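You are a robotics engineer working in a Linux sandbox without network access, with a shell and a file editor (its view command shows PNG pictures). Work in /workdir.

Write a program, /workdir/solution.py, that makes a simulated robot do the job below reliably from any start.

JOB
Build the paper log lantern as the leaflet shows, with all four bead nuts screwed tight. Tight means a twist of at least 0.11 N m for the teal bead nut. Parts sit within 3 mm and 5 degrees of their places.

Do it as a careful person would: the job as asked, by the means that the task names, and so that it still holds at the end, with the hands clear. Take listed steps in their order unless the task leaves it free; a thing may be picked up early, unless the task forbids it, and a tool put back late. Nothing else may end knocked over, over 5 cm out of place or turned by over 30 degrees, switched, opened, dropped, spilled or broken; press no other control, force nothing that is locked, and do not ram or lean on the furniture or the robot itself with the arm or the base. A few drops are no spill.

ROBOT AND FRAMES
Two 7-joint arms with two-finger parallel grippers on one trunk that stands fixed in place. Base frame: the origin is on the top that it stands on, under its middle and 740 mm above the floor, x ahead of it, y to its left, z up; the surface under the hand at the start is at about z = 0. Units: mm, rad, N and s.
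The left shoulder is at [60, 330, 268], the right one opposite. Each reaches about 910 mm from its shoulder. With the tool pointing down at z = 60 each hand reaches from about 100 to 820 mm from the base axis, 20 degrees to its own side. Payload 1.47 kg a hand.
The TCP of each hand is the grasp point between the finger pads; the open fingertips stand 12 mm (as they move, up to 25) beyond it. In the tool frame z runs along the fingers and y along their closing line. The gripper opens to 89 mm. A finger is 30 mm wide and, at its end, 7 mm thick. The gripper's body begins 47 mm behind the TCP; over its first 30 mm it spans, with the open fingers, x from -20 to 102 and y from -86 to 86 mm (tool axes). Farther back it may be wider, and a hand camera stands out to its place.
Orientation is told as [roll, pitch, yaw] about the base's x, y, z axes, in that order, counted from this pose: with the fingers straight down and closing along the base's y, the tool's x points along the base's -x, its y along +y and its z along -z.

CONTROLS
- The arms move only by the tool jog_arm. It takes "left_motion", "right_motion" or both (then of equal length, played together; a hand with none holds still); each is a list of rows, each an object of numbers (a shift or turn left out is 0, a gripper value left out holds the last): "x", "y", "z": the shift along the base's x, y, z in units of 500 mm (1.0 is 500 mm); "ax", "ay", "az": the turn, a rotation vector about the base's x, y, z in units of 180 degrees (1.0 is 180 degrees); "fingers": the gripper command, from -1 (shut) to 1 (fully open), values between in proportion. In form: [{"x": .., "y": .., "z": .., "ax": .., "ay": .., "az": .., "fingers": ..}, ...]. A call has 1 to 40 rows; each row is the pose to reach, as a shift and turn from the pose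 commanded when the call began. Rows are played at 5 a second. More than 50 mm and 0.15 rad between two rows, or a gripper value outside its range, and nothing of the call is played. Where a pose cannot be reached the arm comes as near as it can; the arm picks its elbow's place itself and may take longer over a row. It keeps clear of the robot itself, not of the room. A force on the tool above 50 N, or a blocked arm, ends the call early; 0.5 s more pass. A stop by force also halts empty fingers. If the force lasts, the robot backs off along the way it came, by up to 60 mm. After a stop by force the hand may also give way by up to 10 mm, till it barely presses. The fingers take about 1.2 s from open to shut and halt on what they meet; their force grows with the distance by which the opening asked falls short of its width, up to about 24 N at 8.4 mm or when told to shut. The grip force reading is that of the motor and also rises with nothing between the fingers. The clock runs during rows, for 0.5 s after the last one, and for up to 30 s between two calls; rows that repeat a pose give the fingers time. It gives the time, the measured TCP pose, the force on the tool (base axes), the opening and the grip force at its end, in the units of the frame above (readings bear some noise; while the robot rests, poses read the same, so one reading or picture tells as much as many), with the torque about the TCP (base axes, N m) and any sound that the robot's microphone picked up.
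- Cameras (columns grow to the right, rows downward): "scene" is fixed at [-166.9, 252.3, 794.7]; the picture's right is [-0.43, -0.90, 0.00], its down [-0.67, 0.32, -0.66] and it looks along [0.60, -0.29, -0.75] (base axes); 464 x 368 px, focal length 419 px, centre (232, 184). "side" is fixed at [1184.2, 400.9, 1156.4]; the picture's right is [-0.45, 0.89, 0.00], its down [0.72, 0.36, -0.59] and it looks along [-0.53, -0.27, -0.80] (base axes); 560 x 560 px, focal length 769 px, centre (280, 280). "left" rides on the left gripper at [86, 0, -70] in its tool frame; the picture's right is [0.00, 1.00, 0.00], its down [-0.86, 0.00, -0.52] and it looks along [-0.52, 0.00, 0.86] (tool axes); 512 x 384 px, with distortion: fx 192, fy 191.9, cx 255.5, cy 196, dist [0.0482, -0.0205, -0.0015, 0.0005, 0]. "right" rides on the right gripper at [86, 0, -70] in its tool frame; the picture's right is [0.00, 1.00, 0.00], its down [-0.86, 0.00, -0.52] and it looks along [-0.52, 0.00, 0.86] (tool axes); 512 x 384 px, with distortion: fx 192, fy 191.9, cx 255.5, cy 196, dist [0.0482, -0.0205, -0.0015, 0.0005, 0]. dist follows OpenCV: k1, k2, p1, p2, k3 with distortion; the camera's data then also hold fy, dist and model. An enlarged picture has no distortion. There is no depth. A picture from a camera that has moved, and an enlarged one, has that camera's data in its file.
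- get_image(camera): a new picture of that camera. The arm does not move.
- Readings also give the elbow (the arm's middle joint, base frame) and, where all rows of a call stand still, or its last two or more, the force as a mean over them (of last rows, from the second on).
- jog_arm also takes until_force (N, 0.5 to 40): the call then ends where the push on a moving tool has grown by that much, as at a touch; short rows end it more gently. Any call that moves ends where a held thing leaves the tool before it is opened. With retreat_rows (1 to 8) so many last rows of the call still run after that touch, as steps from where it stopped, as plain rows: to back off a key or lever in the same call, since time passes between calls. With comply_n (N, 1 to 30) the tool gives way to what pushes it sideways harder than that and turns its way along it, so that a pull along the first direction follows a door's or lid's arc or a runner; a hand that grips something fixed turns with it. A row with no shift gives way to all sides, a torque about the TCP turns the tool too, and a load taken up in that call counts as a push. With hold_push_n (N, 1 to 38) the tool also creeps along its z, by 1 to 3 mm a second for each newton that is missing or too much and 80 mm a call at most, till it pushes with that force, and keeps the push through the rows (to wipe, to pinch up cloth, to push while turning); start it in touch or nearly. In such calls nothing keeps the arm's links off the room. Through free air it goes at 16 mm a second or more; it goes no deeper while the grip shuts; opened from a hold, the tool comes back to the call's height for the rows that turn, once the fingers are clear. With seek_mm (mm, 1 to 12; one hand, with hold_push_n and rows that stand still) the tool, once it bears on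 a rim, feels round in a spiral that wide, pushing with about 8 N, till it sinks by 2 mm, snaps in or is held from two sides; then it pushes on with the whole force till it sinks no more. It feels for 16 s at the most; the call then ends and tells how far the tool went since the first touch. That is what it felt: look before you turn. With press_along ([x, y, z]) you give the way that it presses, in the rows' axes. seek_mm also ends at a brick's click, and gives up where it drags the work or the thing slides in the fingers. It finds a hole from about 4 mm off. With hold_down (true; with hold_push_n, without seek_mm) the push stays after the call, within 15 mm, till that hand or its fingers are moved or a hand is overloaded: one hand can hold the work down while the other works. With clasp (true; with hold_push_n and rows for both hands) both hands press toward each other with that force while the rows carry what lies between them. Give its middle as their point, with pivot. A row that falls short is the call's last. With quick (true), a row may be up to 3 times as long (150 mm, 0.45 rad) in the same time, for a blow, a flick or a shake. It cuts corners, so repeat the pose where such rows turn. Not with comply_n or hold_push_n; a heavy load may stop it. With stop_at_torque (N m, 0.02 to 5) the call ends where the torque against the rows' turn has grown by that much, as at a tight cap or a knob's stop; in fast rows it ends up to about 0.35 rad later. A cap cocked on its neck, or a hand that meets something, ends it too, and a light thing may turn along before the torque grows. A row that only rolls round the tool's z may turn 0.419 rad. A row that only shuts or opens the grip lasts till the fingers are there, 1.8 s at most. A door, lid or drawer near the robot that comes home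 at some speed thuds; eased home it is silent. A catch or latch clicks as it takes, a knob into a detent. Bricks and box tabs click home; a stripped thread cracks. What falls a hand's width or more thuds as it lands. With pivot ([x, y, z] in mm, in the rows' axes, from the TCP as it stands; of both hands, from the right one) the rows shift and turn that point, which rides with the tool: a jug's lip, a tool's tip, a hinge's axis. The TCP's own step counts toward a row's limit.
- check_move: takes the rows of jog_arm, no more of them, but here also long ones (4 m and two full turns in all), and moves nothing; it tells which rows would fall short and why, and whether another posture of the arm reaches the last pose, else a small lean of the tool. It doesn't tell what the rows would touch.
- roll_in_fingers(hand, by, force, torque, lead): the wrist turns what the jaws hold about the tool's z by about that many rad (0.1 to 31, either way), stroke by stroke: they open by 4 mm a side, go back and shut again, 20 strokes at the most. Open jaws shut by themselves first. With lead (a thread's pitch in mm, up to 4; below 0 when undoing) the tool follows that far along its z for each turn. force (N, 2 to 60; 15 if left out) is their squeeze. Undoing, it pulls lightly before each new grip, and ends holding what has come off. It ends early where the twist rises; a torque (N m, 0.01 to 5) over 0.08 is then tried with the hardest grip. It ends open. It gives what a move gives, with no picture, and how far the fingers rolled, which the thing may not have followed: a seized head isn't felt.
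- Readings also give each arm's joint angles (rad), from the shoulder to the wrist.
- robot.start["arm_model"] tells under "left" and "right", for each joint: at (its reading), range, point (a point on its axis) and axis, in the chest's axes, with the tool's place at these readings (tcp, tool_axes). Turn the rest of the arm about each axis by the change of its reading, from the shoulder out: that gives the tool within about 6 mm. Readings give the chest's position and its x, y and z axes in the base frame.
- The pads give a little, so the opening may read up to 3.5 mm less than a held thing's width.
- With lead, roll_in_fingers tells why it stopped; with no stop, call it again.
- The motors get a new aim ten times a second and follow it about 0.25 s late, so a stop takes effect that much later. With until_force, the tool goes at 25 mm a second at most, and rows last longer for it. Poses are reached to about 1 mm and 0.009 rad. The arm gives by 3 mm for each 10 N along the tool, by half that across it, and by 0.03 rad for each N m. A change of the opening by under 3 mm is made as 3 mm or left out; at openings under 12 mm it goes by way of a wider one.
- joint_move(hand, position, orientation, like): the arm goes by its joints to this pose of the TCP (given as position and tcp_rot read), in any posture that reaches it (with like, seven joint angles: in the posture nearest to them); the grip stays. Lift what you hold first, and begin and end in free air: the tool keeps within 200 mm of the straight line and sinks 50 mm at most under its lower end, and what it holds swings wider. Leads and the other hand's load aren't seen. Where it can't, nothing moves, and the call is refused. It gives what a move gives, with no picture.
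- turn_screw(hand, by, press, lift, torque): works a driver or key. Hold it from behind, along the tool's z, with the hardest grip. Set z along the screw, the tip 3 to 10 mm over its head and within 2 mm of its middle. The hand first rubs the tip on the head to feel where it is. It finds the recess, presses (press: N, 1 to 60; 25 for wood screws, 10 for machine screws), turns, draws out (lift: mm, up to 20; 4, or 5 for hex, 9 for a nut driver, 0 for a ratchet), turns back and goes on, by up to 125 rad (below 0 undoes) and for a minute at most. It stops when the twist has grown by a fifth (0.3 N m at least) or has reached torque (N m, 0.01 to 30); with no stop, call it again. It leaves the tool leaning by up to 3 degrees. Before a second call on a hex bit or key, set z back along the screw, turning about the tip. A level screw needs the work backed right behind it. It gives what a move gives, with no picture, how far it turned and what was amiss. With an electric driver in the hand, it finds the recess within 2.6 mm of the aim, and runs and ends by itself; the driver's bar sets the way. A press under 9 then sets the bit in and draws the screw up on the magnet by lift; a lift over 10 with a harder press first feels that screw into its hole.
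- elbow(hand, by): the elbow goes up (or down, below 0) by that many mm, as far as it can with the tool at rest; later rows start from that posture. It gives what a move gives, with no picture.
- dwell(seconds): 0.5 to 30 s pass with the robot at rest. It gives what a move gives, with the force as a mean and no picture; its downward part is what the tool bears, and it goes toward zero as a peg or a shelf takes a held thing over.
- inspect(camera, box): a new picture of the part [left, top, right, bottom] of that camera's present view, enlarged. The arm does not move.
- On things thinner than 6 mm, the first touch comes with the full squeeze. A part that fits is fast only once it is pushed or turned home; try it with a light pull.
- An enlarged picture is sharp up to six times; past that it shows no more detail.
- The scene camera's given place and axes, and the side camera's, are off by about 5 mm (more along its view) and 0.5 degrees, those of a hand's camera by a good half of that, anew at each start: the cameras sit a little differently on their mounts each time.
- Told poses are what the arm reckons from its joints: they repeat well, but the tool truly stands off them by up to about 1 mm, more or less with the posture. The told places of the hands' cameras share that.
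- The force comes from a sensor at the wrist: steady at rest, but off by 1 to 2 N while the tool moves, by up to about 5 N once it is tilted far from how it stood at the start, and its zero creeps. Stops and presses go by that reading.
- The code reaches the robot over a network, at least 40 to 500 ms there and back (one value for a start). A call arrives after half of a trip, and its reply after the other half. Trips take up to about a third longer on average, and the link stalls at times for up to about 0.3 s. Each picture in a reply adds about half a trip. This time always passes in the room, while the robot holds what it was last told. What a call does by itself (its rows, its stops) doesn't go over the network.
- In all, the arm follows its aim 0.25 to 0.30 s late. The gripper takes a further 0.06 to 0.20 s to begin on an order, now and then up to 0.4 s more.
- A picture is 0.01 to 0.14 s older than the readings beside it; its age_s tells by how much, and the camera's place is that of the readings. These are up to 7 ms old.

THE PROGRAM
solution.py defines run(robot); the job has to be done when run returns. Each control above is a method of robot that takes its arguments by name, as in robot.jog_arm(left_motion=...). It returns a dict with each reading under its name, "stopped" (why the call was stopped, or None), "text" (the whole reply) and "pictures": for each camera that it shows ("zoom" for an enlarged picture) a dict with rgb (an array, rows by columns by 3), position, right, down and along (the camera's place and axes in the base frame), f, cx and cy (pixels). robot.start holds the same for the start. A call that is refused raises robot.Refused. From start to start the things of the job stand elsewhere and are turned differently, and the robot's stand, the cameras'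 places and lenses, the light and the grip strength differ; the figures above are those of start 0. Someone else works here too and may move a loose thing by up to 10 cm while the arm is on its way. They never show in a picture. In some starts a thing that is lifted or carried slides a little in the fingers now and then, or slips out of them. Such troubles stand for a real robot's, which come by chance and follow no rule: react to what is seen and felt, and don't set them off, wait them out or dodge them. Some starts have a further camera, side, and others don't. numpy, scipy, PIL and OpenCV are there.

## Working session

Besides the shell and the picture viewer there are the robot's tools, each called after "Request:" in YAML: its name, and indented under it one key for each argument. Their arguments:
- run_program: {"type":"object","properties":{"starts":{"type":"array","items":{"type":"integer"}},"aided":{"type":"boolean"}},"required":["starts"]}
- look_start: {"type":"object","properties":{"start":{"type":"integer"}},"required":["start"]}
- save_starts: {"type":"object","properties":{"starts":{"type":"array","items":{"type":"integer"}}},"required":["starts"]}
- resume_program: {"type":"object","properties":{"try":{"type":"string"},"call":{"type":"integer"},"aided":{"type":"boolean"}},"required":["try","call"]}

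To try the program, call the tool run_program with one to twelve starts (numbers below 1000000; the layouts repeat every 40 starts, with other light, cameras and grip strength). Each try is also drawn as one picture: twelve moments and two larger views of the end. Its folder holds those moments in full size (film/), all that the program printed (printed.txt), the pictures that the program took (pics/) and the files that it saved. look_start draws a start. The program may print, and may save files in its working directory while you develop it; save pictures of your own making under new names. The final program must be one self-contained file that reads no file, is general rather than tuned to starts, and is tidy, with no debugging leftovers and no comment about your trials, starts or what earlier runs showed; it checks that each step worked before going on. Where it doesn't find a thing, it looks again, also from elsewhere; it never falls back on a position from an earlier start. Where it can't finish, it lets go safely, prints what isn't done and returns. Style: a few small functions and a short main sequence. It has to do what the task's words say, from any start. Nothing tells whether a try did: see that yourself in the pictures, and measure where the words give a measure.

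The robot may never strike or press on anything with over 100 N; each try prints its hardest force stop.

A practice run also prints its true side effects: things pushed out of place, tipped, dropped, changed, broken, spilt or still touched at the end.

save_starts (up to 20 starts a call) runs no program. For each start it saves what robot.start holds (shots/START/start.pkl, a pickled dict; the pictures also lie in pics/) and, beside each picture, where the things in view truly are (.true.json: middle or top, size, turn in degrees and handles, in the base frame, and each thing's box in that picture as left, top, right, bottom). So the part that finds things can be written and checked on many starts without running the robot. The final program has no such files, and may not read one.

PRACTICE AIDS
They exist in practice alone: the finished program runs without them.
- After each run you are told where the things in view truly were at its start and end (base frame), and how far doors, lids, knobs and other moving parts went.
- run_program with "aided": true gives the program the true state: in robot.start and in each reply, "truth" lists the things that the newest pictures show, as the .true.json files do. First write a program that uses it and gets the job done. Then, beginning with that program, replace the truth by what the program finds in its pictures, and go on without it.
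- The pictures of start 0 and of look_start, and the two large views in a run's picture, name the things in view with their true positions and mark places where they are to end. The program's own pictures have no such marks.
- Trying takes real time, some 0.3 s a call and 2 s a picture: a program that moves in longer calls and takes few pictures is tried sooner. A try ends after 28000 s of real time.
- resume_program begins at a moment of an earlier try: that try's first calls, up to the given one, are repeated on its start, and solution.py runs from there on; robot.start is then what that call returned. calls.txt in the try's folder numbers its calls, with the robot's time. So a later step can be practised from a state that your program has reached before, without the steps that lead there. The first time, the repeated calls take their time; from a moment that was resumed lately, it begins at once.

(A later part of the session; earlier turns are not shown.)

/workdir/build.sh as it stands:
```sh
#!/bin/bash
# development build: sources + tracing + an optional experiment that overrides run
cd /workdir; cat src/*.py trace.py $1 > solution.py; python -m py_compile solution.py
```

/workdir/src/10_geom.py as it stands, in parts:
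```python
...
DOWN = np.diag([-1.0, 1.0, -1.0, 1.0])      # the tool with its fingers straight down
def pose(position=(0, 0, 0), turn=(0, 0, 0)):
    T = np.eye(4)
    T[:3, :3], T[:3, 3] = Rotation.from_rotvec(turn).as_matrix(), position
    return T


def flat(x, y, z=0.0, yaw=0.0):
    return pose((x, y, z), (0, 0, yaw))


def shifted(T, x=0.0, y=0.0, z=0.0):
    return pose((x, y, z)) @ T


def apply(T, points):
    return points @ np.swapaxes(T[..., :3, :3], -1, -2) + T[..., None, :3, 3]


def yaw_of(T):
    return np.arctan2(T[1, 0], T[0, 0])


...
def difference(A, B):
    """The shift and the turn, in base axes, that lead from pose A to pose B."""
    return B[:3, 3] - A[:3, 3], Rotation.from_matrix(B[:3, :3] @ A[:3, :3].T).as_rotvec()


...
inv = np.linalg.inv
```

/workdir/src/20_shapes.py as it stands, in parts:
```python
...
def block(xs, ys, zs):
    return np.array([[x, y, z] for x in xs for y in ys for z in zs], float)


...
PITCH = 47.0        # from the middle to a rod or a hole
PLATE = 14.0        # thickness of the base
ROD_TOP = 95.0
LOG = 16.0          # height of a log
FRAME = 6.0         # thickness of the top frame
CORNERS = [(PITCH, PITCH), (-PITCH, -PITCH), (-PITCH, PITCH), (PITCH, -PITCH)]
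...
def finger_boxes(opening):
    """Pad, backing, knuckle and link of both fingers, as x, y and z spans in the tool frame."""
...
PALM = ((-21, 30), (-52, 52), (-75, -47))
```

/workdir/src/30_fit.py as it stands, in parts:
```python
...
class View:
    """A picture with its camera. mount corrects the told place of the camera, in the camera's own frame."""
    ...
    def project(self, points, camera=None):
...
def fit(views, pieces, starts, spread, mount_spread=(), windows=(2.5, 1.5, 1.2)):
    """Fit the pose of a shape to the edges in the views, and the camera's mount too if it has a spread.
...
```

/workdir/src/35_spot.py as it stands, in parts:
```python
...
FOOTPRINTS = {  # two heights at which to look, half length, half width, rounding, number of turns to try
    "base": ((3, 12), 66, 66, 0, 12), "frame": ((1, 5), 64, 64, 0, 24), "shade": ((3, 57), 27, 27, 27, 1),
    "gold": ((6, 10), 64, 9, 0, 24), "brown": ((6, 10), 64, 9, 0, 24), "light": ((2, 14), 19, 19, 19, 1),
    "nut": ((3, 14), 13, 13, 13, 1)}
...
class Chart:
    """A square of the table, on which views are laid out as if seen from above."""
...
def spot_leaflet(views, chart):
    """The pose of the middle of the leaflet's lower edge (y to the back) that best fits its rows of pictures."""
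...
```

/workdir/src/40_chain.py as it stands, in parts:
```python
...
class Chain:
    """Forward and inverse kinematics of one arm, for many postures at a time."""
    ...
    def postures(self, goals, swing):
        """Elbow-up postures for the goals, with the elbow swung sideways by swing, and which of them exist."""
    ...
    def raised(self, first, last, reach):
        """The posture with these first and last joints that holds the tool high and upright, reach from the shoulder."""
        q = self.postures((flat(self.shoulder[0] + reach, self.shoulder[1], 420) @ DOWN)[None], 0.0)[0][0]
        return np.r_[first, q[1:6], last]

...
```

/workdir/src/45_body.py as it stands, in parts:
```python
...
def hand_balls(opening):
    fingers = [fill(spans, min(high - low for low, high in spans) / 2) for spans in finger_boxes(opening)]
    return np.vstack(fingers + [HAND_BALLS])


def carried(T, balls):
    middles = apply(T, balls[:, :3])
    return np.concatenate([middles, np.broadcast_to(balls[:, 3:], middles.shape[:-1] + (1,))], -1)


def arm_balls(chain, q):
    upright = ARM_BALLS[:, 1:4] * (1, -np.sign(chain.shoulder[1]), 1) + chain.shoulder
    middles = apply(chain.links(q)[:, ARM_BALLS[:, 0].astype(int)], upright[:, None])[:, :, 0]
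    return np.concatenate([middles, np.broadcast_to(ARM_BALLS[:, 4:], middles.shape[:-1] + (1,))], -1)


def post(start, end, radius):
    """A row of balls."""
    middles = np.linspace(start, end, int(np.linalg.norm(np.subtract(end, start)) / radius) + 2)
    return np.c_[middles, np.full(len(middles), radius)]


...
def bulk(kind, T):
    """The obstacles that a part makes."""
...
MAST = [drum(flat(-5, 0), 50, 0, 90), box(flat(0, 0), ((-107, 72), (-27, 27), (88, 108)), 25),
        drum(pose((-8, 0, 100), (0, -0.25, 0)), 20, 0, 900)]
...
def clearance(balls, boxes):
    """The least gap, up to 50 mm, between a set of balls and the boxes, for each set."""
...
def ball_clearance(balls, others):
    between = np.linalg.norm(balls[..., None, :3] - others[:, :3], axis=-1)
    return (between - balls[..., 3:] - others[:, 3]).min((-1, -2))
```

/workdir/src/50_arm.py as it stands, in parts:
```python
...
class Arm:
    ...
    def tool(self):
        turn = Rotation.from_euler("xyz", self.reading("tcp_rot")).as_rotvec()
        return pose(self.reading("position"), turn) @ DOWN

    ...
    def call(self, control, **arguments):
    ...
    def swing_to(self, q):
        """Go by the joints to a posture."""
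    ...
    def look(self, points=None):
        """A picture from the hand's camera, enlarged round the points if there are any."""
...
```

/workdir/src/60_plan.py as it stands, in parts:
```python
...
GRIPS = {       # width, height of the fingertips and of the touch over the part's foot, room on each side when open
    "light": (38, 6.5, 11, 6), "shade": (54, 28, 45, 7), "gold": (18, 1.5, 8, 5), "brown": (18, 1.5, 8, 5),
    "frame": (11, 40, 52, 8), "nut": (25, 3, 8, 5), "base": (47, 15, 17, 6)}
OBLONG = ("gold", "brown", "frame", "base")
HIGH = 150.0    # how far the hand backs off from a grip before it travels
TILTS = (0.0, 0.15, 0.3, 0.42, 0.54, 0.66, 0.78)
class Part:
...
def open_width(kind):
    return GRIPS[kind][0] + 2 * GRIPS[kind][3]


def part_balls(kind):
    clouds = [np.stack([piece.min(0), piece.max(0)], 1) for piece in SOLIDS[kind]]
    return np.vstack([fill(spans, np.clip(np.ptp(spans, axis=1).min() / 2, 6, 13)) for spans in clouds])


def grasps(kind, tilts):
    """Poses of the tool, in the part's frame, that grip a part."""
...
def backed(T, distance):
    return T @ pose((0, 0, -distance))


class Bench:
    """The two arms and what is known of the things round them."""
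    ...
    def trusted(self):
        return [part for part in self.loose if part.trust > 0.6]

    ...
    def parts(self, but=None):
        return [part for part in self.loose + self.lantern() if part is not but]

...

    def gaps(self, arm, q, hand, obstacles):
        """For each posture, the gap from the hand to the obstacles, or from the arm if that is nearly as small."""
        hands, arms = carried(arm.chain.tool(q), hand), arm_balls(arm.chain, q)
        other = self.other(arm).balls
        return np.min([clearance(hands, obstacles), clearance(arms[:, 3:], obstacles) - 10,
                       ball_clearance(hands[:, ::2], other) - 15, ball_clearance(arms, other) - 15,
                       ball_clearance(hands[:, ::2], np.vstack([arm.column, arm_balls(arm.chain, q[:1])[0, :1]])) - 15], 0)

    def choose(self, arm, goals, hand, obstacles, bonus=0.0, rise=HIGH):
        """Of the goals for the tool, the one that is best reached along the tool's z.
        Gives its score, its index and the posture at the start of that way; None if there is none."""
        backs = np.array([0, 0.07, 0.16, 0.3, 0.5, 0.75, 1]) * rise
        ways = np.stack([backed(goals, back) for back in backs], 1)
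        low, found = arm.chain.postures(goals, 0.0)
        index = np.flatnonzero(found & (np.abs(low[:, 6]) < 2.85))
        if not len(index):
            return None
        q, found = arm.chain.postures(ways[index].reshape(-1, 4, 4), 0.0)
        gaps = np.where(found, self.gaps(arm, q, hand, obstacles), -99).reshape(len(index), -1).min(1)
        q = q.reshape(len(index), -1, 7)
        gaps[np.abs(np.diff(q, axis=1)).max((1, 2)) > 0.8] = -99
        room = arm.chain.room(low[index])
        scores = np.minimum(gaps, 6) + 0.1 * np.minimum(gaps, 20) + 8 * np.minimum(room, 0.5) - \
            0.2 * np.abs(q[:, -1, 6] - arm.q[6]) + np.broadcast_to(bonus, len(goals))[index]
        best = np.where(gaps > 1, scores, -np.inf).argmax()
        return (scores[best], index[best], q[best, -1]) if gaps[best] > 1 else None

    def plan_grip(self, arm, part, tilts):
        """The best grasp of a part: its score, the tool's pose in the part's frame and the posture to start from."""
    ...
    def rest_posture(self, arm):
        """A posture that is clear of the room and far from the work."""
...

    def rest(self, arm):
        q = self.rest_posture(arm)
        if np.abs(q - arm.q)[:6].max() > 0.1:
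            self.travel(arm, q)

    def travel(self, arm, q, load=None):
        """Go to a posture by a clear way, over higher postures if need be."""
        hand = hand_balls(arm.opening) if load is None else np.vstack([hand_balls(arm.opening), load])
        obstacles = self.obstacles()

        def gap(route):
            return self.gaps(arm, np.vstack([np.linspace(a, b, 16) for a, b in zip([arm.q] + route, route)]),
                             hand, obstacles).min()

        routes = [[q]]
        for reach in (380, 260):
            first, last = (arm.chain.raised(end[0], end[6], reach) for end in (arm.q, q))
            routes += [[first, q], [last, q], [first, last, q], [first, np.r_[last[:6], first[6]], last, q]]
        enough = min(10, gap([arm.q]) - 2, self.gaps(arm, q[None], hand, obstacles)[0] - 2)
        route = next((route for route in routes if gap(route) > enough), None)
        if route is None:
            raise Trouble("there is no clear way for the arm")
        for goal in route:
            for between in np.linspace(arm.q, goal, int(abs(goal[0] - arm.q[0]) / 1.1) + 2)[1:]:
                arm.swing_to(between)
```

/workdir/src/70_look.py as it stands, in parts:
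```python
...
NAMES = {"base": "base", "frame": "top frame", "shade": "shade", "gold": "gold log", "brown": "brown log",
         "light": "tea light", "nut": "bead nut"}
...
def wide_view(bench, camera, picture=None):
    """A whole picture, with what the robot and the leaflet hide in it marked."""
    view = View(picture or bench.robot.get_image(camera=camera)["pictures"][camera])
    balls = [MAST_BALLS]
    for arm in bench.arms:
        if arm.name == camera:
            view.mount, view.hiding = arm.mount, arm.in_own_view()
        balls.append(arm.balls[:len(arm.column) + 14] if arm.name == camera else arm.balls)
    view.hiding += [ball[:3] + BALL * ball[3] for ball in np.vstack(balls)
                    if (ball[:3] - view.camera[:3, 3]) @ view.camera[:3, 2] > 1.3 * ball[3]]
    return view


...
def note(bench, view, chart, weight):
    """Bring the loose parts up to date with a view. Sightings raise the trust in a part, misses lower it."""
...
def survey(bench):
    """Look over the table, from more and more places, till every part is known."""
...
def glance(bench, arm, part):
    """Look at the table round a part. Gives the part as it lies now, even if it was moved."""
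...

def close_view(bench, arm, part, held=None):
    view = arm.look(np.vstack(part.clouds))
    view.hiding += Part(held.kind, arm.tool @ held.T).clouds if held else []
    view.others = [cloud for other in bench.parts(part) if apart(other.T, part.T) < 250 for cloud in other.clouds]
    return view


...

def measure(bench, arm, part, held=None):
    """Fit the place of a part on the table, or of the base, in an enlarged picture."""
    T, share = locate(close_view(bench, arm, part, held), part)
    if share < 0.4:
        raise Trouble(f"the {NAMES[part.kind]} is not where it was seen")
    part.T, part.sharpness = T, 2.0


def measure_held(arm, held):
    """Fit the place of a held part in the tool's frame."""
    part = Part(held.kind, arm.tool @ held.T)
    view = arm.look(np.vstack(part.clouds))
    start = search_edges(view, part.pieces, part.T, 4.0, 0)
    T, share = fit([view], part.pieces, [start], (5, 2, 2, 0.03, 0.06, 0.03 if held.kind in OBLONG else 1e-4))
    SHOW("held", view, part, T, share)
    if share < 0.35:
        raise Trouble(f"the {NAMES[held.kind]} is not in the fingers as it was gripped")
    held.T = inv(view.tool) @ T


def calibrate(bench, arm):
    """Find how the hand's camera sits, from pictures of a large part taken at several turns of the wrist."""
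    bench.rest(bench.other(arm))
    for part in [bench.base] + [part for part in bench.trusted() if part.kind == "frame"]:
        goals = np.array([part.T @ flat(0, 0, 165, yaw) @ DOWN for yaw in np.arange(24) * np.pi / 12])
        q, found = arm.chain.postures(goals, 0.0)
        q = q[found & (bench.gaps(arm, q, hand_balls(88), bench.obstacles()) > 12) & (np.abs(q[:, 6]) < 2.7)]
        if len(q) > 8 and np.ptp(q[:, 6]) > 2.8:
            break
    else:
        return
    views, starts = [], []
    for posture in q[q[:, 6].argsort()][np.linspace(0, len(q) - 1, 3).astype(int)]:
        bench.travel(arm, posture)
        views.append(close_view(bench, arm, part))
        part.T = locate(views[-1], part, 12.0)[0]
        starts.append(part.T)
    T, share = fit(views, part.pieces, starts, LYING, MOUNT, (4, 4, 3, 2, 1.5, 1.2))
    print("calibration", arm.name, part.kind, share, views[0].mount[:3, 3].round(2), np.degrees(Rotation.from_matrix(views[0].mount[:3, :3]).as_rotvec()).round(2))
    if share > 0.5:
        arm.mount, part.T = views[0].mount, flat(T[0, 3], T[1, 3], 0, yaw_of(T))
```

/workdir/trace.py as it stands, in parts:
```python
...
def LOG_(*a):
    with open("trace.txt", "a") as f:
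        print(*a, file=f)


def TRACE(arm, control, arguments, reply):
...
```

Request:
run_program:
  starts: [12]

```text
start 12: the program ran to its end; ended at 45 s after 29 calls; force stops 0; side effects: none; picture: runs/010_start12/film.png
truly, at the start (base frame, mm): lantern base middle [407.0, 153.0, 48.0], turned -40.0 degrees; battery tea light middle [305.0, -6.0, 18.0], turned 3.0 degrees; red card shade middle [552.0, -160.0, 30.0], turned -89.0 degrees; gold paper log middle [698.0, 161.0, 8.0], turned -58.0 degrees; gold paper log middle [695.0, -206.0, 8.0], turned -132.0 degrees; brown paper log middle [109.0, -46.0, 8.0], turned -74.0 degrees; brown paper log middle [252.0, 111.0, 8.0], turned -96.0 degrees; gold paper log middle [554.0, 104.0, 8.0], turned 118.0 degrees; gold paper log middle [681.0, 23.0, 8.0], turned -169.0 degrees; brown paper log middle [225.0, -126.0, 8.0], turned 41.0 degrees; brown paper log middle [169.0, 69.0, 8.0], turned -82.0 degrees; lantern top frame middle [440.0, -110.0, 30.0], turned 3.0 degrees; teal bead nut middle [559.0, -50.0, 11.0], turned 150.0 degrees; teal bead nut middle [511.0, 0.0, 11.0], turned -27.0 degrees; teal bead nut middle [408.0, -221.0, 11.0], turned 87.0 degrees; teal bead nut middle [329.0, -85.0, 11.0], turned 177.0 degrees
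truly, at the end (base frame, mm): lantern base middle [407.0, 153.0, 48.0], turned -40.0 degrees; battery tea light middle [305.0, -6.0, 18.0], turned 3.0 degrees; red card shade middle [552.0, -160.0, 30.0], turned -89.0 degrees; gold paper log middle [698.0, 161.0, 8.0], turned -58.0 degrees; gold paper log middle [695.0, -206.0, 8.0], turned -132.0 degrees; brown paper log middle [109.0, -46.0, 8.0], turned -74.0 degrees; brown paper log middle [252.0, 111.0, 8.0], turned -96.0 degrees; gold paper log middle [554.0, 104.0, 8.0], turned 118.0 degrees; gold paper log middle [681.0, 23.0, 8.0], turned -169.0 degrees; brown paper log middle [225.0, -126.0, 8.0], turned 41.0 degrees; brown paper log middle [169.0, 69.0, 8.0], turned -82.0 degrees; lantern top frame middle [440.0, -110.0, 30.0], turned 3.0 degrees; teal bead nut middle [559.0, -50.0, 11.0], turned 150.0 degrees; teal bead nut middle [511.0, 0.0, 11.0], turned -27.0 degrees; teal bead nut middle [408.0, -221.0, 11.0], turned 87.0 degrees; teal bead nut middle [329.0, -85.0, 11.0], turned 177.0 degrees
] [ 3. -2. -2.] [  468.  -230.    -3.  2257.    -3.  1114. -1677.]
(0, 0, -3) 2 0 [-0.1  0.3  0.2] [ 2. -4. -2.] [  468.  -229.    -3.  2262.    -3.  1108. -1677.]
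(0, 0, -3) 2 0 [ 0.1  0.3 -0.1] [ 2. -4. -2.] [  468.  -225.    -3.  2267.    -3.  1098. -1677.]
(0, 0, -10) 5 0 [-0.1  0.4  0.1] [ 3. -2. -2.] [  468.  -216.    -3.  2288.    -3.  1068. -1677.]
(0, 0, -10) 5 0 [ 0.3  0.2 -0.2] [ 2. -4. -2.] [  468.  -206.    -3.  2307.    -3.  1037. -1677.]
(0, 0, -10) 5 0 [0.3 0.2 0.2] [ 2. -4. -2.] [ 4.680e+02 -1.940e+02 -2.000e+00  2.327e+03 -3.000e+00  1.007e+03
 -1.677e+03]
(0, 0, 5) 2 0 [-0.3  0.5 -0.3] [ 2. -4. -2.] [ 4.680e+02 -2.010e+02 -2.000e+00  2.320e+03 -3.000e+00  1.021e+03
 -1.677e+03]
(0, 0, 5) 2 0 [-0.1  0.2  0.4] [ 2. -4. -2.] [ 4.680e+02 -2.080e+02 -2.000e+00  2.309e+03 -3.000e+00  1.037e+03
 -1.677e+03]
(0, 0, 5) 2 0 [-0.2  0.2 -0.6] [ 2. -4. -3.] [ 4.680e+02 -2.110e+02 -2.000e+00  2.300e+03 -3.000e+00  1.051e+03
 -1.677e+03]
(0.5, 0, 0) 1 0 [-0.7  0.3 -0.7] [ 1. -3. -2.] [ 4.680e+02 -2.110e+02 -2.000e+00  2.300e+03 -3.000e+00  1.051e+03
 -1.677e+03]
(0.5, 0, 0) 1 0 [-0.2 -0.2  0.3] [ 2. -4. -3.] [ 4.680e+02 -2.080e+02 -2.000e+00  2.295e+03 -3.000e+00  1.052e+03
 -1.677e+03]
(0.5, 0, 0) 1 0 [-0.4  0.2  0.6] [ 2. -4. -3.] [  466.  -208.    -3.  2295.    -3.  1054. -1679.]
(0.5, 0, 0) 1 0 [-0.2 -0.8  0.5] [ 2. -4. -3.] [ 4.660e+02 -2.040e+02 -2.000e+00  2.292e+03 -3.000e+00  1.054e+03
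 -1.677e+03]
(0, -0.5, 0) 1 0 [-0.1 -0.2  0.5] [ 2. -4. -2.] [ 4.660e+02 -2.040e+02 -2.000e+00  2.292e+03 -3.000e+00  1.054e+03
 -1.677e+03]
(0, -0.5, 0) 1 0 [-0.1  0.3  0.5] [ 2. -4. -2.] [ 4.660e+02 -2.040e+02 -2.000e+00  2.292e+03 -3.000e+00  1.054e+03
 -1.677e+03]
(0, -0.5, 0) 1 0 [-0.1 -0.2  0.2] [ 2. -4. -2.] [ 4.680e+02 -2.020e+02 -2.000e+00  2.290e+03 -3.000e+00  1.052e+03
 -1.676e+03]
(0, -0.5, 0) 1 0 [-0.2  0.1  0.2] [ 2. -4. -2.] [  468.  -202.     0.  2290.    -3.  1052. -1676.]
(0, 0, -10) 6 0 [ 0.  -0.1  0. ] [ 3. -2. -3.] [  468.  -190.     0.  2309.    -3.  1023. -1676.]
(0, 0, -10) 6 0 [0.1 0.1 0. ] [ 2. -4. -3.] [  468.  -178.     0.  2327.    -3.   993. -1676.]
(0, 0, -10) 6 0 [-0.1  0.5 -0.2] [ 3. -2. -2.] [  466.  -166.     0.  2346.    -3.   962. -1676.]
(0, 0, -10) 6 5 [0.1 0.4 0.4] [ 2. -4. -2.] [  466.  -152.     0.  2361.    -3.   932. -1676.]
(0, 0, -10) 6 5 [ 0.6 -0.1  0. ] [ 2. -4. -2.] [  466.  -136.     0.  2375.    -3.   901. -1676.]
(0, 0, -10) 6 5 [ 0.5  0.1 -0.5] [ 2. -4. -2.] [  466.  -119.     0.  2391.    -3.   867. -1676.]
```

```bash
cd /workdir && cat > exp2.py <<'EOF'
def run(robot):
    bench = Bench(robot); arm = bench.arms[0]
    arm.mount = pose((3.8, 1.1, 0.7), np.radians((-0.08, 0.21, -0.08)))
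    base = Part("base", flat(407.2, 153.2, 0, np.radians(50.3)))
    goal = flat(407, 153, 165, 1.0) @ DOWN
    arm.swing_to(arm.chain.postures(goal[None], 0.)[0][0])
    cmd = goal.copy(); R = []
    def go(d, n=1, rest=0, **o):
        nonlocal cmd
        rows = [dict(zip("xyz", (np.array(d) / 500 * min(1, k / n)).tolist())) for k in range(1, n + rest + 1)]
        arm.call("jog_arm", left_motion=rows, **o)
        cmd = shifted(cmd, *d)
        view = arm.look(np.vstack(base.clouds))
        a = fit([view], base.pieces, [base.T], (5, 5, 5, 1e-4, 1e-4, .1))[0]
        e = view.tool[:3, 3] - arm.tool[:3, 3]
        view.told = cmd @ arm.camera_in_tool
        b = fit([view], base.pieces, [base.T], (5, 5, 5, 1e-4, 1e-4, .1))[0]
        R.append(np.r_[a[:3, 3], b[:3, 3]])
        print(d, difference(cmd, arm.tool)[0].round(1), e.round(1), 'told', a[:3, 3].round(2), 'cmd', b[:3, 3].round(2))
    go((0, 0, 0))
    for k in range(5): go((0.5, 0, 0), 1)
    for k in range(6): go((0, -0.5, 0), 1)
    for k in range(4): go((-0.5, 0.5, 0), 1)
    for k in range(5): go((0, 0, -3), 2)
    print(np.std(R, 0).round(2))
EOF
./build.sh exp2.py
```

```text
(no output)
```

Request:
run_program:
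  starts: [12]

```text
start 12: the program ran to its end; ended at 37 s after 43 calls; force stops 0; side effects: none; picture: runs/011_start12/film.png
truly, at the start (base frame, mm): lantern base middle [407.0, 153.0, 48.0], turned -40.0 degrees; battery tea light middle [305.0, -6.0, 18.0], turned 3.0 degrees; red card shade middle [552.0, -160.0, 30.0], turned -89.0 degrees; gold paper log middle [698.0, 161.0, 8.0], turned -58.0 degrees; gold paper log middle [695.0, -206.0, 8.0], turned -132.0 degrees; brown paper log middle [109.0, -46.0, 8.0], turned -74.0 degrees; brown paper log middle [252.0, 111.0, 8.0], turned -96.0 degrees; gold paper log middle [554.0, 104.0, 8.0], turned 118.0 degrees; gold paper log middle [681.0, 23.0, 8.0], turned -169.0 degrees; brown paper log middle [225.0, -126.0, 8.0], turned 41.0 degrees; brown paper log middle [169.0, 69.0, 8.0], turned -82.0 degrees; lantern top frame middle [440.0, -110.0, 30.0], turned 3.0 degrees; teal bead nut middle [559.0, -50.0, 11.0], turned 150.0 degrees; teal bead nut middle [511.0, 0.0, 11.0], turned -27.0 degrees; teal bead nut middle [408.0, -221.0, 11.0], turned 87.0 degrees; teal bead nut middle [329.0, -85.0, 11.0], turned 177.0 degrees
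truly, at the end (base frame, mm): lantern base middle [407.0, 153.0, 48.0], turned -40.0 degrees; battery tea light middle [305.0, -6.0, 18.0], turned 3.0 degrees; red card shade middle [552.0, -160.0, 30.0], turned -89.0 degrees; gold paper log middle [698.0, 161.0, 8.0], turned -58.0 degrees; gold paper log middle [695.0, -206.0, 8.0], turned -132.0 degrees; brown paper log middle [109.0, -46.0, 8.0], turned -74.0 degrees; brown paper log middle [252.0, 111.0, 8.0], turned -96.0 degrees; gold paper log middle [554.0, 104.0, 8.0], turned 118.0 degrees; gold paper log middle [681.0, 23.0, 8.0], turned -169.0 degrees; brown paper log middle [225.0, -126.0, 8.0], turned 41.0 degrees; brown paper log middle [169.0, 69.0, 8.0], turned -82.0 degrees; lantern top frame middle [440.0, -110.0, 30.0], turned 3.0 degrees; teal bead nut middle [559.0, -50.0, 11.0], turned 150.0 degrees; teal bead nut middle [511.0, 0.0, 11.0], turned -27.0 degrees; teal bead nut middle [408.0, -221.0, 11.0], turned 87.0 degrees; teal bead nut middle [329.0, -85.0, 11.0], turned 177.0 degrees
276e+02 -6.0000e-02]
(0.5, 0, 0) [ 0.1 -0.6  0.2] [ 0.7  0.2 -0. ] told [4.0736e+02 1.5336e+02 7.0000e-02] cmd [ 4.0604e+02  1.5358e+02 -4.0000e-02]
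(0.5, 0, 0) [ 0.3  0.1 -0.1] [0.8 0.3 0. ] told [ 4.0738e+02  1.5332e+02 -1.3000e-01] cmd [4.0581e+02 1.5278e+02 6.0000e-02]
(0.5, 0, 0) [-0.3  0.  -0.1] [0.9 0.4 0. ] told [ 4.0750e+02  1.5338e+02 -1.5000e-01] cmd [ 4.0639e+02  1.5284e+02 -4.0000e-02]
(0.5, 0, 0) [ 0.  -0.5 -0.1] [0.6 0.  0. ] told [ 4.0715e+02  1.5322e+02 -1.6000e-01] cmd [ 4.0616e+02  1.5360e+02 -3.0000e-02]
(0.5, 0, 0) [ 0.1  0.3 -0.1] [0.8 0.1 0.2] told [ 4.0732e+02  1.5341e+02 -1.0000e-02] cmd [4.0593e+02 1.5285e+02 1.2000e-01]
(0, -0.5, 0) [ 0.   0.6 -0.2] [0.8 0.3 0.3] told [4.0730e+02 1.5344e+02 3.0000e-02] cmd [4.0599e+02 1.5236e+02 6.0000e-02]
(0, -0.5, 0) [ 0.  -0.4 -0.2] [0.8 0.1 0.3] told [4.0738e+02 1.5318e+02 5.0000e-02] cmd [4.0603e+02 1.5336e+02 1.0000e-01]
(0, -0.5, 0) [ 0.1  0.2 -0.2] [0.7 0.1 0.3] told [4.0736e+02 1.5328e+02 5.0000e-02] cmd [4.0603e+02 1.5285e+02 1.1000e-01]
(0, -0.5, 0) [ 0.1  0.7 -0.2] [0.7 0.1 0.3] told [4.0735e+02 1.5327e+02 8.0000e-02] cmd [4.0603e+02 1.5233e+02 2.4000e-01]
(0, -0.5, 0) [-0.2 -0.2 -0.2] [0.7 0.2 0.2] told [4.0704e+02 1.5340e+02 1.7000e-01] cmd [4.0611e+02 1.5325e+02 2.6000e-01]
(0, -0.5, 0) [-0.2  0.4 -0.2] [0.7 0.1 0.2] told [4.0704e+02 1.5337e+02 1.2000e-01] cmd [4.0613e+02 1.5271e+02 2.3000e-01]
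(-0.5, 0.5, 0) [ 0.3 -0.1 -0.2] [0.7 0.1 0.2] told [4.0706e+02 1.5337e+02 1.0000e-01] cmd [4.0562e+02 1.5321e+02 1.6000e-01]
(-0.5, 0.5, 0) [ 0.3  0.1 -0.2] [0.5 0.2 0.1] told [ 4.0706e+02  1.5344e+02 -4.0000e-02] cmd [4.0582e+02 1.5299e+02 1.8000e-01]
(-0.5, 0.5, 0) [ 0.2  0.1 -0.3] [0.5 0.4 0.1] told [ 4.0721e+02  1.5344e+02 -9.0000e-02] cmd [4.0602e+02 1.5278e+02 2.7000e-01]
(-0.5, 0.5, 0) [-0.1  0.4 -0.3] [0.7 0.2 0. ] told [ 4.0733e+02  1.5321e+02 -1.2000e-01] cmd [4.0626e+02 1.5247e+02 3.7000e-01]
(0, 0, -3) [0.1 0.4 0.4] [0.7 0.2 0. ] told [ 4.0723e+02  1.5347e+02 -1.4000e-01] cmd [406.03 152.7   -0.5 ]
(0, 0, -3) [0.4 0.1 0. ] [0.7 0.4 0.4] told [4.0734e+02 1.5352e+02 1.8000e-01] cmd [ 4.0582e+02  1.5285e+02 -1.1000e-01]
(0, 0, -3) [0.3 0.1 0.1] [0.1 0.  0. ] told [4.0695e+02 1.5335e+02 1.7000e-01] cmd [4.0621e+02 1.5306e+02 1.1000e-01]
(0, 0, -3) [ 0.2 -0.3 -0.4] [0.6 0.4 0.1] told [4.0720e+02 1.5343e+02 1.4000e-01] cmd [406.06 153.19   0.56]
(0, 0, -3) [0.3 0.  0.6] [0.6 0.  0.1] told [ 4.0728e+02  1.5334e+02 -2.0000e-02] cmd [406.01 153.19  -0.63]
[0.14 0.09 0.11 0.17 0.34 0.26]
```

```bash
cd /workdir && cat runs/011_start12/printed.txt
```

```text
(0, 0, 0) [-0.2  0.1  0.2] [0.6 0.3 0. ] told [4.0711e+02 1.5335e+02 5.0000e-02] cmd [ 4.0630e+02  1.5276e+02 -6.0000e-02]
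(0.5, 0, 0) [ 0.1 -0.6  0.2] [ 0.7  0.2 -0. ] told [4.0736e+02 1.5336e+02 7.0000e-02] cmd [ 4.0604e+02  1.5358e+02 -4.0000e-02]
(0.5, 0, 0) [ 0.3  0.1 -0.1] [0.8 0.3 0. ] told [ 4.0738e+02  1.5332e+02 -1.3000e-01] cmd [4.0581e+02 1.5278e+02 6.0000e-02]
(0.5, 0, 0) [-0.3  0.  -0.1] [0.9 0.4 0. ] told [ 4.0750e+02  1.5338e+02 -1.5000e-01] cmd [ 4.0639e+02  1.5284e+02 -4.0000e-02]
(0.5, 0, 0) [ 0.  -0.5 -0.1] [0.6 0.  0. ] told [ 4.0715e+02  1.5322e+02 -1.6000e-01] cmd [ 4.0616e+02  1.5360e+02 -3.0000e-02]
(0.5, 0, 0) [ 0.1  0.3 -0.1] [0.8 0.1 0.2] told [ 4.0732e+02  1.5341e+02 -1.0000e-02] cmd [4.0593e+02 1.5285e+02 1.2000e-01]
(0, -0.5, 0) [ 0.   0.6 -0.2] [0.8 0.3 0.3] told [4.0730e+02 1.5344e+02 3.0000e-02] cmd [4.0599e+02 1.5236e+02 6.0000e-02]
(0, -0.5, 0) [ 0.  -0.4 -0.2] [0.8 0.1 0.3] told [4.0738e+02 1.5318e+02 5.0000e-02] cmd [4.0603e+02 1.5336e+02 1.0000e-01]
(0, -0.5, 0) [ 0.1  0.2 -0.2] [0.7 0.1 0.3] told [4.0736e+02 1.5328e+02 5.0000e-02] cmd [4.0603e+02 1.5285e+02 1.1000e-01]
(0, -0.5, 0) [ 0.1  0.7 -0.2] [0.7 0.1 0.3] told [4.0735e+02 1.5327e+02 8.0000e-02] cmd [4.0603e+02 1.5233e+02 2.4000e-01]
(0, -0.5, 0) [-0.2 -0.2 -0.2] [0.7 0.2 0.2] told [4.0704e+02 1.5340e+02 1.7000e-01] cmd [4.0611e+02 1.5325e+02 2.6000e-01]
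(0, -0.5, 0) [-0.2  0.4 -0.2] [0.7 0.1 0.2] told [4.0704e+02 1.5337e+02 1.2000e-01] cmd [4.0613e+02 1.5271e+02 2.3000e-01]
(-0.5, 0.5, 0) [ 0.3 -0.1 -0.2] [0.7 0.1 0.2] told [4.0706e+02 1.5337e+02 1.0000e-01] cmd [4.0562e+02 1.5321e+02 1.6000e-01]
(-0.5, 0.5, 0) [ 0.3  0.1 -0.2] [0.5 0.2 0.1] told [ 4.0706e+02  1.5344e+02 -4.0000e-02] cmd [4.0582e+02 1.5299e+02 1.8000e-01]
(-0.5, 0.5, 0) [ 0.2  0.1 -0.3] [0.5 0.4 0.1] told [ 4.0721e+02  1.5344e+02 -9.0000e-02] cmd [4.0602e+02 1.5278e+02 2.7000e-01]
(-0.5, 0.5, 0) [-0.1  0.4 -0.3] [0.7 0.2 0. ] told [ 4.0733e+02  1.5321e+02 -1.2000e-01] cmd [4.0626e+02 1.5247e+02 3.7000e-01]
(0, 0, -3) [0.1 0.4 0.4] [0.7 0.2 0. ] told [ 4.0723e+02  1.5347e+02 -1.4000e-01] cmd [406.03 152.7   -0.5 ]
(0, 0, -3) [0.4 0.1 0. ] [0.7 0.4 0.4] told [4.0734e+02 1.5352e+02 1.8000e-01] cmd [ 4.0582e+02  1.5285e+02 -1.1000e-01]
(0, 0, -3) [0.3 0.1 0.1] [0.1 0.  0. ] told [4.0695e+02 1.5335e+02 1.7000e-01] cmd [4.0621e+02 1.5306e+02 1.1000e-01]
(0, 0, -3) [ 0.2 -0.3 -0.4] [0.6 0.4 0.1] told [4.0720e+02 1.5343e+02 1.4000e-01] cmd [406.06 153.19   0.56]
(0, 0, -3) [0.3 0.  0.6] [0.6 0.  0.1] told [ 4.0728e+02  1.5334e+02 -2.0000e-02] cmd [406.01 153.19  -0.63]
[0.14 0.09 0.11 0.17 0.34 0.26]
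```

```bash
cd /workdir && cat > src/50_arm.py <<'EOF'


# ---------------------------------------------------------------- driving an arm

class Trouble(Exception):
    """A step went otherwise than planned."""


class Arm:
    def __init__(self, robot, name, readings):
        self.robot, self.name, self.readings = robot, name, readings
        self.chain = Chain(readings["arm_model"][name], np.array(readings["chest position"]))
        self.column = post(self.chain.shoulder * (1, 1, 0) + (0, 0, 15), self.chain.shoulder, 58)
        self.lens = View(readings["pictures"][name])
        self.camera_in_tool = inv(self.tool) @ self.lens.told
        self.mount = np.eye(4)      # correction to the told place of the camera
        self.aim = self.tool        # the pose last commanded
        self.held = None            # the part in the fingers, in the tool's frame
        self.resting = self.q       # the posture in which the arm waits

    def reading(self, key):
        return np.array(self.readings[self.name + "_" + key])

    @property
    def tool(self):
        turn = Rotation.from_euler("xyz", self.reading("tcp_rot")).as_rotvec()
        return pose(self.reading("position"), turn) @ DOWN

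    @property
    def q(self):
        return self.reading("joint angles")

    @property
    def opening(self):
        return float(self.reading("grip_width"))

    def balls(self, q):
        return np.vstack([self.column, arm_balls(self.chain, q[None])[0],
                          carried(self.chain.tool(q[None])[0], hand_balls(self.opening))])

    def is_at(self, goal, distance, angle):
        shift, turn = difference(self.tool, goal)
        return np.linalg.norm(shift) < distance and np.linalg.norm(turn) < angle

    def call(self, control, goal, **arguments):
        """Run a control that is to end at the goal. Tells whether it did."""
        try:
            reply = getattr(self.robot, control)(**arguments)
        except self.robot.Refused as refusal:
            raise Trouble(f"{control} was refused: {refusal}")
        self.readings.update(reply)
        TRACE(self, control, arguments, reply)
        there = not reply["stopped"] and self.is_at(goal, 4, 0.04)
        self.aim = goal if there else self.tool
        return there

    def jog(self, goal, step=25.0, rest=0, fingers=None, **options):
        """Go straight to a pose, step mm a row, and stay for some more rows."""
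        shift, turn = difference(self.aim, goal)
        count = int(min(40 - rest, max(np.linalg.norm(shift) / step, np.linalg.norm(turn) / 0.13) + 1))
        rows = [dict(zip(("x", "y", "z", "ax", "ay", "az"), (np.r_[shift / 500, turn / np.pi] * min(k / count, 1)).tolist()))
                for k in range(1, count + rest + 1)]
        if fingers is not None:
            rows[0]["fingers"] = float(np.clip(fingers / 44.35 - 1, -1, 1))
        return self.call("jog_arm", goal, **{self.name + "_motion": rows}, **options)

    def move(self, goal, step=25.0, **options):
        if not self.jog(goal, step, **options):
            raise Trouble(f"the hand did not get to its place ({self.readings['stopped']})")

    def fingers(self, opening):
        self.jog(self.aim, rest=1, fingers=opening)

    def swing_to(self, q):
        """Go by the joints to a posture."""
        goal = self.chain.tool(q[None])[0]
        angles = Rotation.from_matrix((goal @ DOWN)[:3, :3]).as_euler("xyz")
        if not self.call("joint_move", goal, hand=self.name, position=goal[:3, 3].tolist(),
                         orientation=angles.tolist(), like=q.tolist()):
            raise Trouble(f"the arm did not get to its place ({self.readings['stopped']})")

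    def in_own_view(self):
        """The parts of the hand that its camera sees."""
        return [apply(self.tool, block(*spans)) for spans in finger_boxes(self.opening) + [PALM]]

    def look(self, points):
        """A picture from the hand's camera, enlarged round the points."""
        uv = self.lens.project(points, self.tool @ self.camera_in_tool)
        low, high = np.clip(uv.min(0) - 14, 0, (420, 310)), np.minimum(uv.max(0) + 14, (511, 383))
        box = np.r_[low, np.maximum(high, low + 30)].round().tolist()
        view = View(self.robot.inspect(camera=self.name, box=box)["pictures"]["zoom"], self.mount)
        view.hiding = self.in_own_view()
        return view
EOF
python - <<'EOF'
s=open('/workdir/src/60_plan.py').read()
a=s.index('    def gaps(self'); b=s.index('    def choose(')
s=s[:a]+'''    def gaps(self, arm, q, hand, obstacles, other=None):
        """For each posture, the gap from the hand to the obstacles; the arm and the robot itself count as nearer."""
        hands, arms = carried(arm.chain.tool(q), hand), arm_balls(arm.chain, q)
        other = self.other(arm).balls(self.other(arm).resting if other is None else other)
        coarse = hands[:, hand[:, 3] > 6]
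        return np.min([clearance(hands, obstacles), clearance(arms[:, 3:], obstacles) - 10,
                       ball_clearance(coarse, np.vstack([other, arm.column])) - 12, ball_clearance(arms, other) - 15], 0)

'''+s[b:]
a=s.index('    def rest(self')
s=s[:a]+'''    def rest(self, arm):
        if np.abs(arm.resting - arm.q)[:6].max() > 0.1:
            self.travel(arm, arm.resting)

    def travel(self, arm, q):
        """Go to a posture by a clear way, over higher postures if need be."""
        hand, obstacles = hand_balls(arm.opening), self.obstacles()
        if arm.held:
            hand = np.vstack([hand, carried(arm.held.T, part_balls(arm.held.kind))])

        def gap(*route):
            way = np.vstack([np.linspace(a, b, 16) for a, b in zip(route, route[1:])])
            return self.gaps(arm, way, hand, obstacles, self.other(arm).q).min()

        routes = [[q]]
        for reach in (380, 260):
            first, last = (arm.chain.raised(end[0], end[6], reach) for end in (arm.q, q))
            routes += [[first, q], [last, q], [first, last, q], [first, np.r_[last[:6], first[6]], last, q]]
        enough = min(12, gap(arm.q, arm.q) - 2, gap(q, q) - 2)
        route = next((route for route in routes if gap(arm.q, *route) > enough), None)
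        if route is None:
            raise Trouble("there is no clear way for the arm")
        for goal in route:
            for between in np.linspace(arm.q, goal, int(abs(goal[0] - arm.q[0]) / 1.1) + 2)[1:]:
                arm.swing_to(between)
'''
open('/workdir/src/60_plan.py','w').write(s)
s=open('/workdir/src/70_look.py').read()
s=s.replace("balls.append(arm.balls[:len(arm.column) + 14] if arm.name == camera else arm.balls)","balls.append(arm.balls(arm.q)[:len(arm.column) + 14 if arm.name == camera else None])")
s=s.replace('''def close_view(bench, arm, part, held=None):''','''def close_view(bench, arm, part):''').replace("Part(held.kind, arm.tool @ held.T).clouds if held else []","Part(arm.held.kind, arm.tool @ arm.held.T).clouds if arm.held else []")
s=s.replace("def measure(bench, arm, part, held=None):","def measure(bench, arm, part):").replace("close_view(bench, arm, part, held)","close_view(bench, arm, part)")
s=s.replace('''def measure_held(arm, held):
    """Fit the place of a held part in the tool's frame."""
''','''def measure_held(arm):
    """Fit the place of a held part in the tool's frame."""
    held = arm.held
''').replace("held.T = inv(view.tool) @ T","held.T = inv(arm.tool) @ T")
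open('/workdir/src/70_look.py','w').write(s)
EOF
cat > src/80_work.py <<'EOF'


# ---------------------------------------------------------------- handling parts

STEPS = [Part("light", flat(0, 0, PLATE)), Part("shade", flat(0, 0, PLATE))] + \
        [Part(("gold", "brown")[layer % 2], flat(0, 0, PLATE + layer * LOG, layer % 2 * np.pi / 2) @ flat(0, side))
         for layer in range(4) for side in (PITCH, -PITCH)] + \
        [Part("frame", flat(0, 0, PLATE + 4 * LOG))] + \
        [Part("nut", flat(x, y, PLATE + 4 * LOG + FRAME)) for x, y in CORNERS]
SHADE_TOP = PLATE + 60
UPRIGHT = (0.0,)


def check_grip(arm):
    if not -5 < arm.opening - GRIPS[arm.held.kind][0] < 2.5:
        raise Trouble(f"the {NAMES[arm.held.kind]} is not in the fingers")


def pick(bench, arm, part, tilts):
    """Take a part from the table."""
    bench.rest(bench.other(arm))
    arm.fingers(open_width(part.kind))
    for looks in range(4):
        plan = bench.plan_grip(arm, part, tilts)
        if not plan:
            raise Trouble(f"the {NAMES[part.kind]} is out of this hand's reach")
        if looks and np.abs(plan[2] - arm.q).max() < 0.15:
            break
        bench.travel(arm, plan[2])
        part = glance(bench, arm, part)
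    G = plan[1]
    arm.move(backed(part.T @ G, 70))
    measure(bench, arm, part)
    arm.move(backed(part.T @ G, 40))
    arm.move(part.T @ G, 4.0, until_force=5)
    arm.fingers(GRIPS[part.kind][0] - (4 if part.kind == "shade" else 10))
    bench.loose.remove(part)
    arm.held = Part(part.kind, inv(G) if part.kind in OBLONG else inv(G) @ flat(0, 0, 0, yaw_of(G)))
    check_grip(arm)
    arm.move(backed(arm.aim, HIGH), 15.0)
    check_grip(arm)


def free_places(bench, kind, arms):
    """Clear places on the table that suit the reach of these arms, the best first."""
    places = apply(bench.leaflet, block(np.arange(-450, 451, 25), np.arange(-550, -70, 25), [0]))
    size = np.hypot(*FOOTPRINTS[kind][1:3])
    others = [b for part in bench.parts() for b in bulk(part.kind, part.T)] + MAST
    room = np.min([clearance(np.c_[places[:, :2], np.full((len(places), 2), (z, size))][:, None], others)
                   for z in (8, 90)], 0)
    strain = sum(np.maximum(0, np.abs(np.linalg.norm(places[:, :2] - arm.chain.shoulder[:2], axis=1) - 470) - 120)
                 for arm in arms)
    scores = np.where(room > (-25 if kind in OBLONG else 10), np.minimum(room, 30) - 0.2 * strain, -np.inf)
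    return [places[k] for k in np.argsort(-scores)[:40] if scores[k] > -np.inf]


def set_down(bench, arm, takers):
    """Put the held part on a clear place from which one of the takers can lift it with an upright hand."""
    kind, hand = arm.held.kind, hand_balls(open_width(arm.held.kind))
    load = np.vstack([hand, carried(arm.held.T, part_balls(kind) + (0, 0, 12, 10))])
    for taker in takers:
        for x, y, _ in free_places(bench, kind, {arm, taker}):
            places = np.array([flat(x, y, 0, yaw) for yaw in np.arange(12) * np.pi / 6])
            plan = bench.choose(arm, places @ inv(arm.held.T), load, bench.obstacles())
            part = plan and Part(kind, places[plan[1]])
            if plan and bench.plan_grip(taker, part, UPRIGHT):
                bench.travel(arm, plan[2])
                check_grip(arm)
                goal = part.T @ inv(arm.held.T)
                arm.move(backed(goal, 25))
                arm.jog(goal, 2.5, until_force=3)
                arm.fingers(open_width(kind))
                arm.held, part.trust = None, 1.0
                bench.loose.append(part)
                arm.move(backed(arm.aim, HIGH), 15.0)
                return
    raise Trouble(f"there is no place to put the {NAMES[kind]} down")


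def release_height(step):
    """Where a part is let go: in its seat, or on its rods where the fingers don't fit beside the shade."""
    return {"gold": SHADE_TOP + 1, "brown": SHADE_TOP + 1, "nut": ROD_TOP - 2}.get(step.kind, step.T[2, 3] + 0.3)


def plan_place(bench, arm, step, held):
    """The best way to bring a held part to its place: score, the part's pose on the base, the posture to start from."""
    turns = 2 if step.kind in OBLONG else 24
    places = np.array([shifted(step.T, z=release_height(step) - step.T[2, 3]) @ flat(0, 0, 0, 2 * np.pi * k / turns)
                       for k in range(turns)])
    found = bench.choose(arm, bench.base.T @ places @ inv(held), hand_balls(GRIPS[step.kind][0] + 8), bench.obstacles(),
                         rise=HIGH - places[0, 2, 3])
    return found and (found[0], places[found[1]], found[2])


def fetch(bench, step):
    """Get a part for a step into a hand that can fit it; one that lies awkwardly is first put down elsewhere."""
    builders = [arm for arm in bench.arms if plan_place(bench, arm, step, inv(grasps(step.kind, UPRIGHT)[0]))]
    if not builders:
        raise Trouble("no hand reaches the base")
    for arms, tilts in ((builders, UPRIGHT), (bench.arms, TILTS), (builders, UPRIGHT)):
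        plans = [(plan[0] + 2 * (np.abs(arm.q - arm.resting)[:6].max() > 0.1) + (arm in builders), arm, part)
                 for part in bench.trusted() if part.kind == step.kind
                 for arm in arms for plan in [bench.plan_grip(arm, part, tilts)] if plan]
        if plans:
            _, arm, part = max(plans, key=lambda plan: plan[0])
            LOG_("FETCH", step.kind, arm.name, part.T[:2, 3], len(tilts))
            pick(bench, arm, part, tilts)
            if tilts is UPRIGHT:
                return arm
            set_down(bench, arm, sorted(builders, key=lambda builder: builder is not arm))
    raise Trouble(f"no hand reaches a {NAMES[step.kind]}")


def place(bench, arm, step):
    plan = plan_place(bench, arm, step, arm.held.T)
    if not plan:
        raise Trouble("the base is out of reach")
    _, local, q = plan
    bench.travel(arm, q)
    check_grip(arm)

    def goal(height):
        return bench.base.T @ shifted(local, z=height - local[2, 3]) @ inv(arm.held.T)

    if step.kind in ("gold", "brown"):
        arm.move(bench.base.T @ shifted(local, *(np.array([0, 0, 125]) - local[:3, 3])) @ inv(arm.held.T))
    measure(bench, arm, bench.base)
    measure_held(arm)
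    entry = {"light": PLATE + 4, "shade": PLATE + 35}.get(step.kind, ROD_TOP)
    arm.move(goal(ROD_TOP + 10))
    arm.move(goal(entry + 5), rest=1)
    ok = arm.jog(goal(local[2, 3]), 1.5, until_force=4)
    LOG_("   seat", step.kind, ok, (arm.tool @ arm.held.T)[2, 3] - local[2, 3])
    return local


def let_go(bench, arm, step):
    arm.fingers(GRIPS[step.kind][0] + 8)
    arm.held = None
    arm.move(shifted(arm.aim, z=195 - arm.aim[2, 3]), 10.0)
    bench.built.append(step)


def find_room(bench):
    views = [wide_view(bench, camera, picture) for camera, picture in bench.robot.start["pictures"].items()]
    bench.leaflet, score = spot_leaflet(views, Chart((350, 0), 700, 8))
    chart = Chart(apply(bench.leaflet, np.array([[0, -260, 0]]))[0], 600, 4)
    for view in views:
        note(bench, view, chart, 0.5)
    for arm in bench.arms:
        arm.resting = bench.rest_posture(arm)
    survey(bench)
    bench.base = max((part for part in bench.loose if part.kind == "base"), key=lambda part: part.trust)
    bench.loose = [part for part in bench.loose if part.kind != "base"]
EOF
cat > exp1.py <<'EOF'
import pickle
def run(robot):
    bench = Bench(robot)
    find_room(bench)
    LOG_([(p.kind, p.T[:2, 3].round().tolist(), round(p.trust, 2)) for p in bench.loose])
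    for arm in bench.arms[::-1]:
        calibrate(bench, arm)
    for step in STEPS[:12]:
        for attempt in range(2):
            try:
                arm = fetch(bench, step); break
            except Trouble as e:
                print(e)
        place(bench, arm, step)
        if step.kind == "nut": break
        let_go(bench, arm, step)
        view = arm.look(np.vstack(bench.base.clouds))
    pickle.dump((bench.leaflet, bench.base.T, [a.mount for a in bench.arms], [(p.kind, p.T) for p in bench.loose], arm.name, arm.held.T), open("state.pkl", "wb"))
EOF
./build.sh exp1.py
```

```text
(no output)
```

Request:
run_program:
  starts: [12]

```text
start 12: the program crashed; ended at 164 s after 63 calls; force stops 0; side effects: none; picture: runs/012_start12/film.png
truly, at the start (base frame, mm): lantern base middle [407.0, 153.0, 48.0], turned -40.0 degrees; battery tea light middle [305.0, -6.0, 18.0], turned 3.0 degrees; red card shade middle [552.0, -160.0, 30.0], turned -89.0 degrees; gold paper log middle [698.0, 161.0, 8.0], turned -58.0 degrees; gold paper log middle [695.0, -206.0, 8.0], turned -132.0 degrees; brown paper log middle [109.0, -46.0, 8.0], turned -74.0 degrees; brown paper log middle [252.0, 111.0, 8.0], turned -96.0 degrees; gold paper log middle [554.0, 104.0, 8.0], turned 118.0 degrees; gold paper log middle [681.0, 23.0, 8.0], turned -169.0 degrees; brown paper log middle [225.0, -126.0, 8.0], turned 41.0 degrees; brown paper log middle [169.0, 69.0, 8.0], turned -82.0 degrees; lantern top frame middle [440.0, -110.0, 30.0], turned 3.0 degrees; teal bead nut middle [559.0, -50.0, 11.0], turned 150.0 degrees; teal bead nut middle [511.0, 0.0, 11.0], turned -27.0 degrees; teal bead nut middle [408.0, -221.0, 11.0], turned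 87.0 degrees; teal bead nut middle [329.0, -85.0, 11.0], turned 177.0 degrees
truly, at the end (base frame, mm): lantern base middle [408.0, 153.0, 48.0], turned -39.0 degrees; battery tea light middle [408.0, 154.0, 32.0], turned -23.0 degrees; red card shade middle [552.0, -160.0, 30.0], turned -89.0 degrees; gold paper log middle [698.0, 161.0, 8.0], turned -58.0 degrees; gold paper log middle [695.0, -206.0, 8.0], turned -132.0 degrees; brown paper log middle [109.0, -46.0, 8.0], turned -74.0 degrees; brown paper log middle [252.0, 111.0, 8.0], turned -96.0 degrees; gold paper log middle [554.0, 104.0, 8.0], turned 118.0 degrees; gold paper log middle [681.0, 23.0, 8.0], turned -169.0 degrees; brown paper log middle [225.0, -126.0, 8.0], turned 41.0 degrees; brown paper log middle [169.0, 69.0, 8.0], turned -82.0 degrees; lantern top frame middle [440.0, -110.0, 30.0], turned 3.0 degrees; teal bead nut middle [559.0, -50.0, 11.0], turned 150.0 degrees; teal bead nut middle [511.0, 0.0, 11.0], turned -27.0 degrees; teal bead nut middle [408.0, -221.0, 11.0], turned 87.0 degrees; teal bead nut middle [329.0, -85.0, 11.0], turned 177.0 degrees
calibration right base 0.86558516801854 [ 2.57  2.23 -3.87] [ 0.33 -0.01 -0.12]
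calibration left base 0.8344907407407407 [3.89 1.06 0.65] [-0.08  0.11 -0.01]
the shade is out of this hand's reach
the shade is gone from its place
Traceback (most recent call last):
  File "solution.py", line 1134, in run
    place(bench, arm, step)
    ~~~~~^^^^^^^^^^^^^^^^^^
  File "solution.py", line 1054, in place
    plan = plan_place(bench, arm, step, arm.held.T)
                                        ^^^^^^^^^^
AttributeError: 'NoneType' object has no attribute 'T'
```

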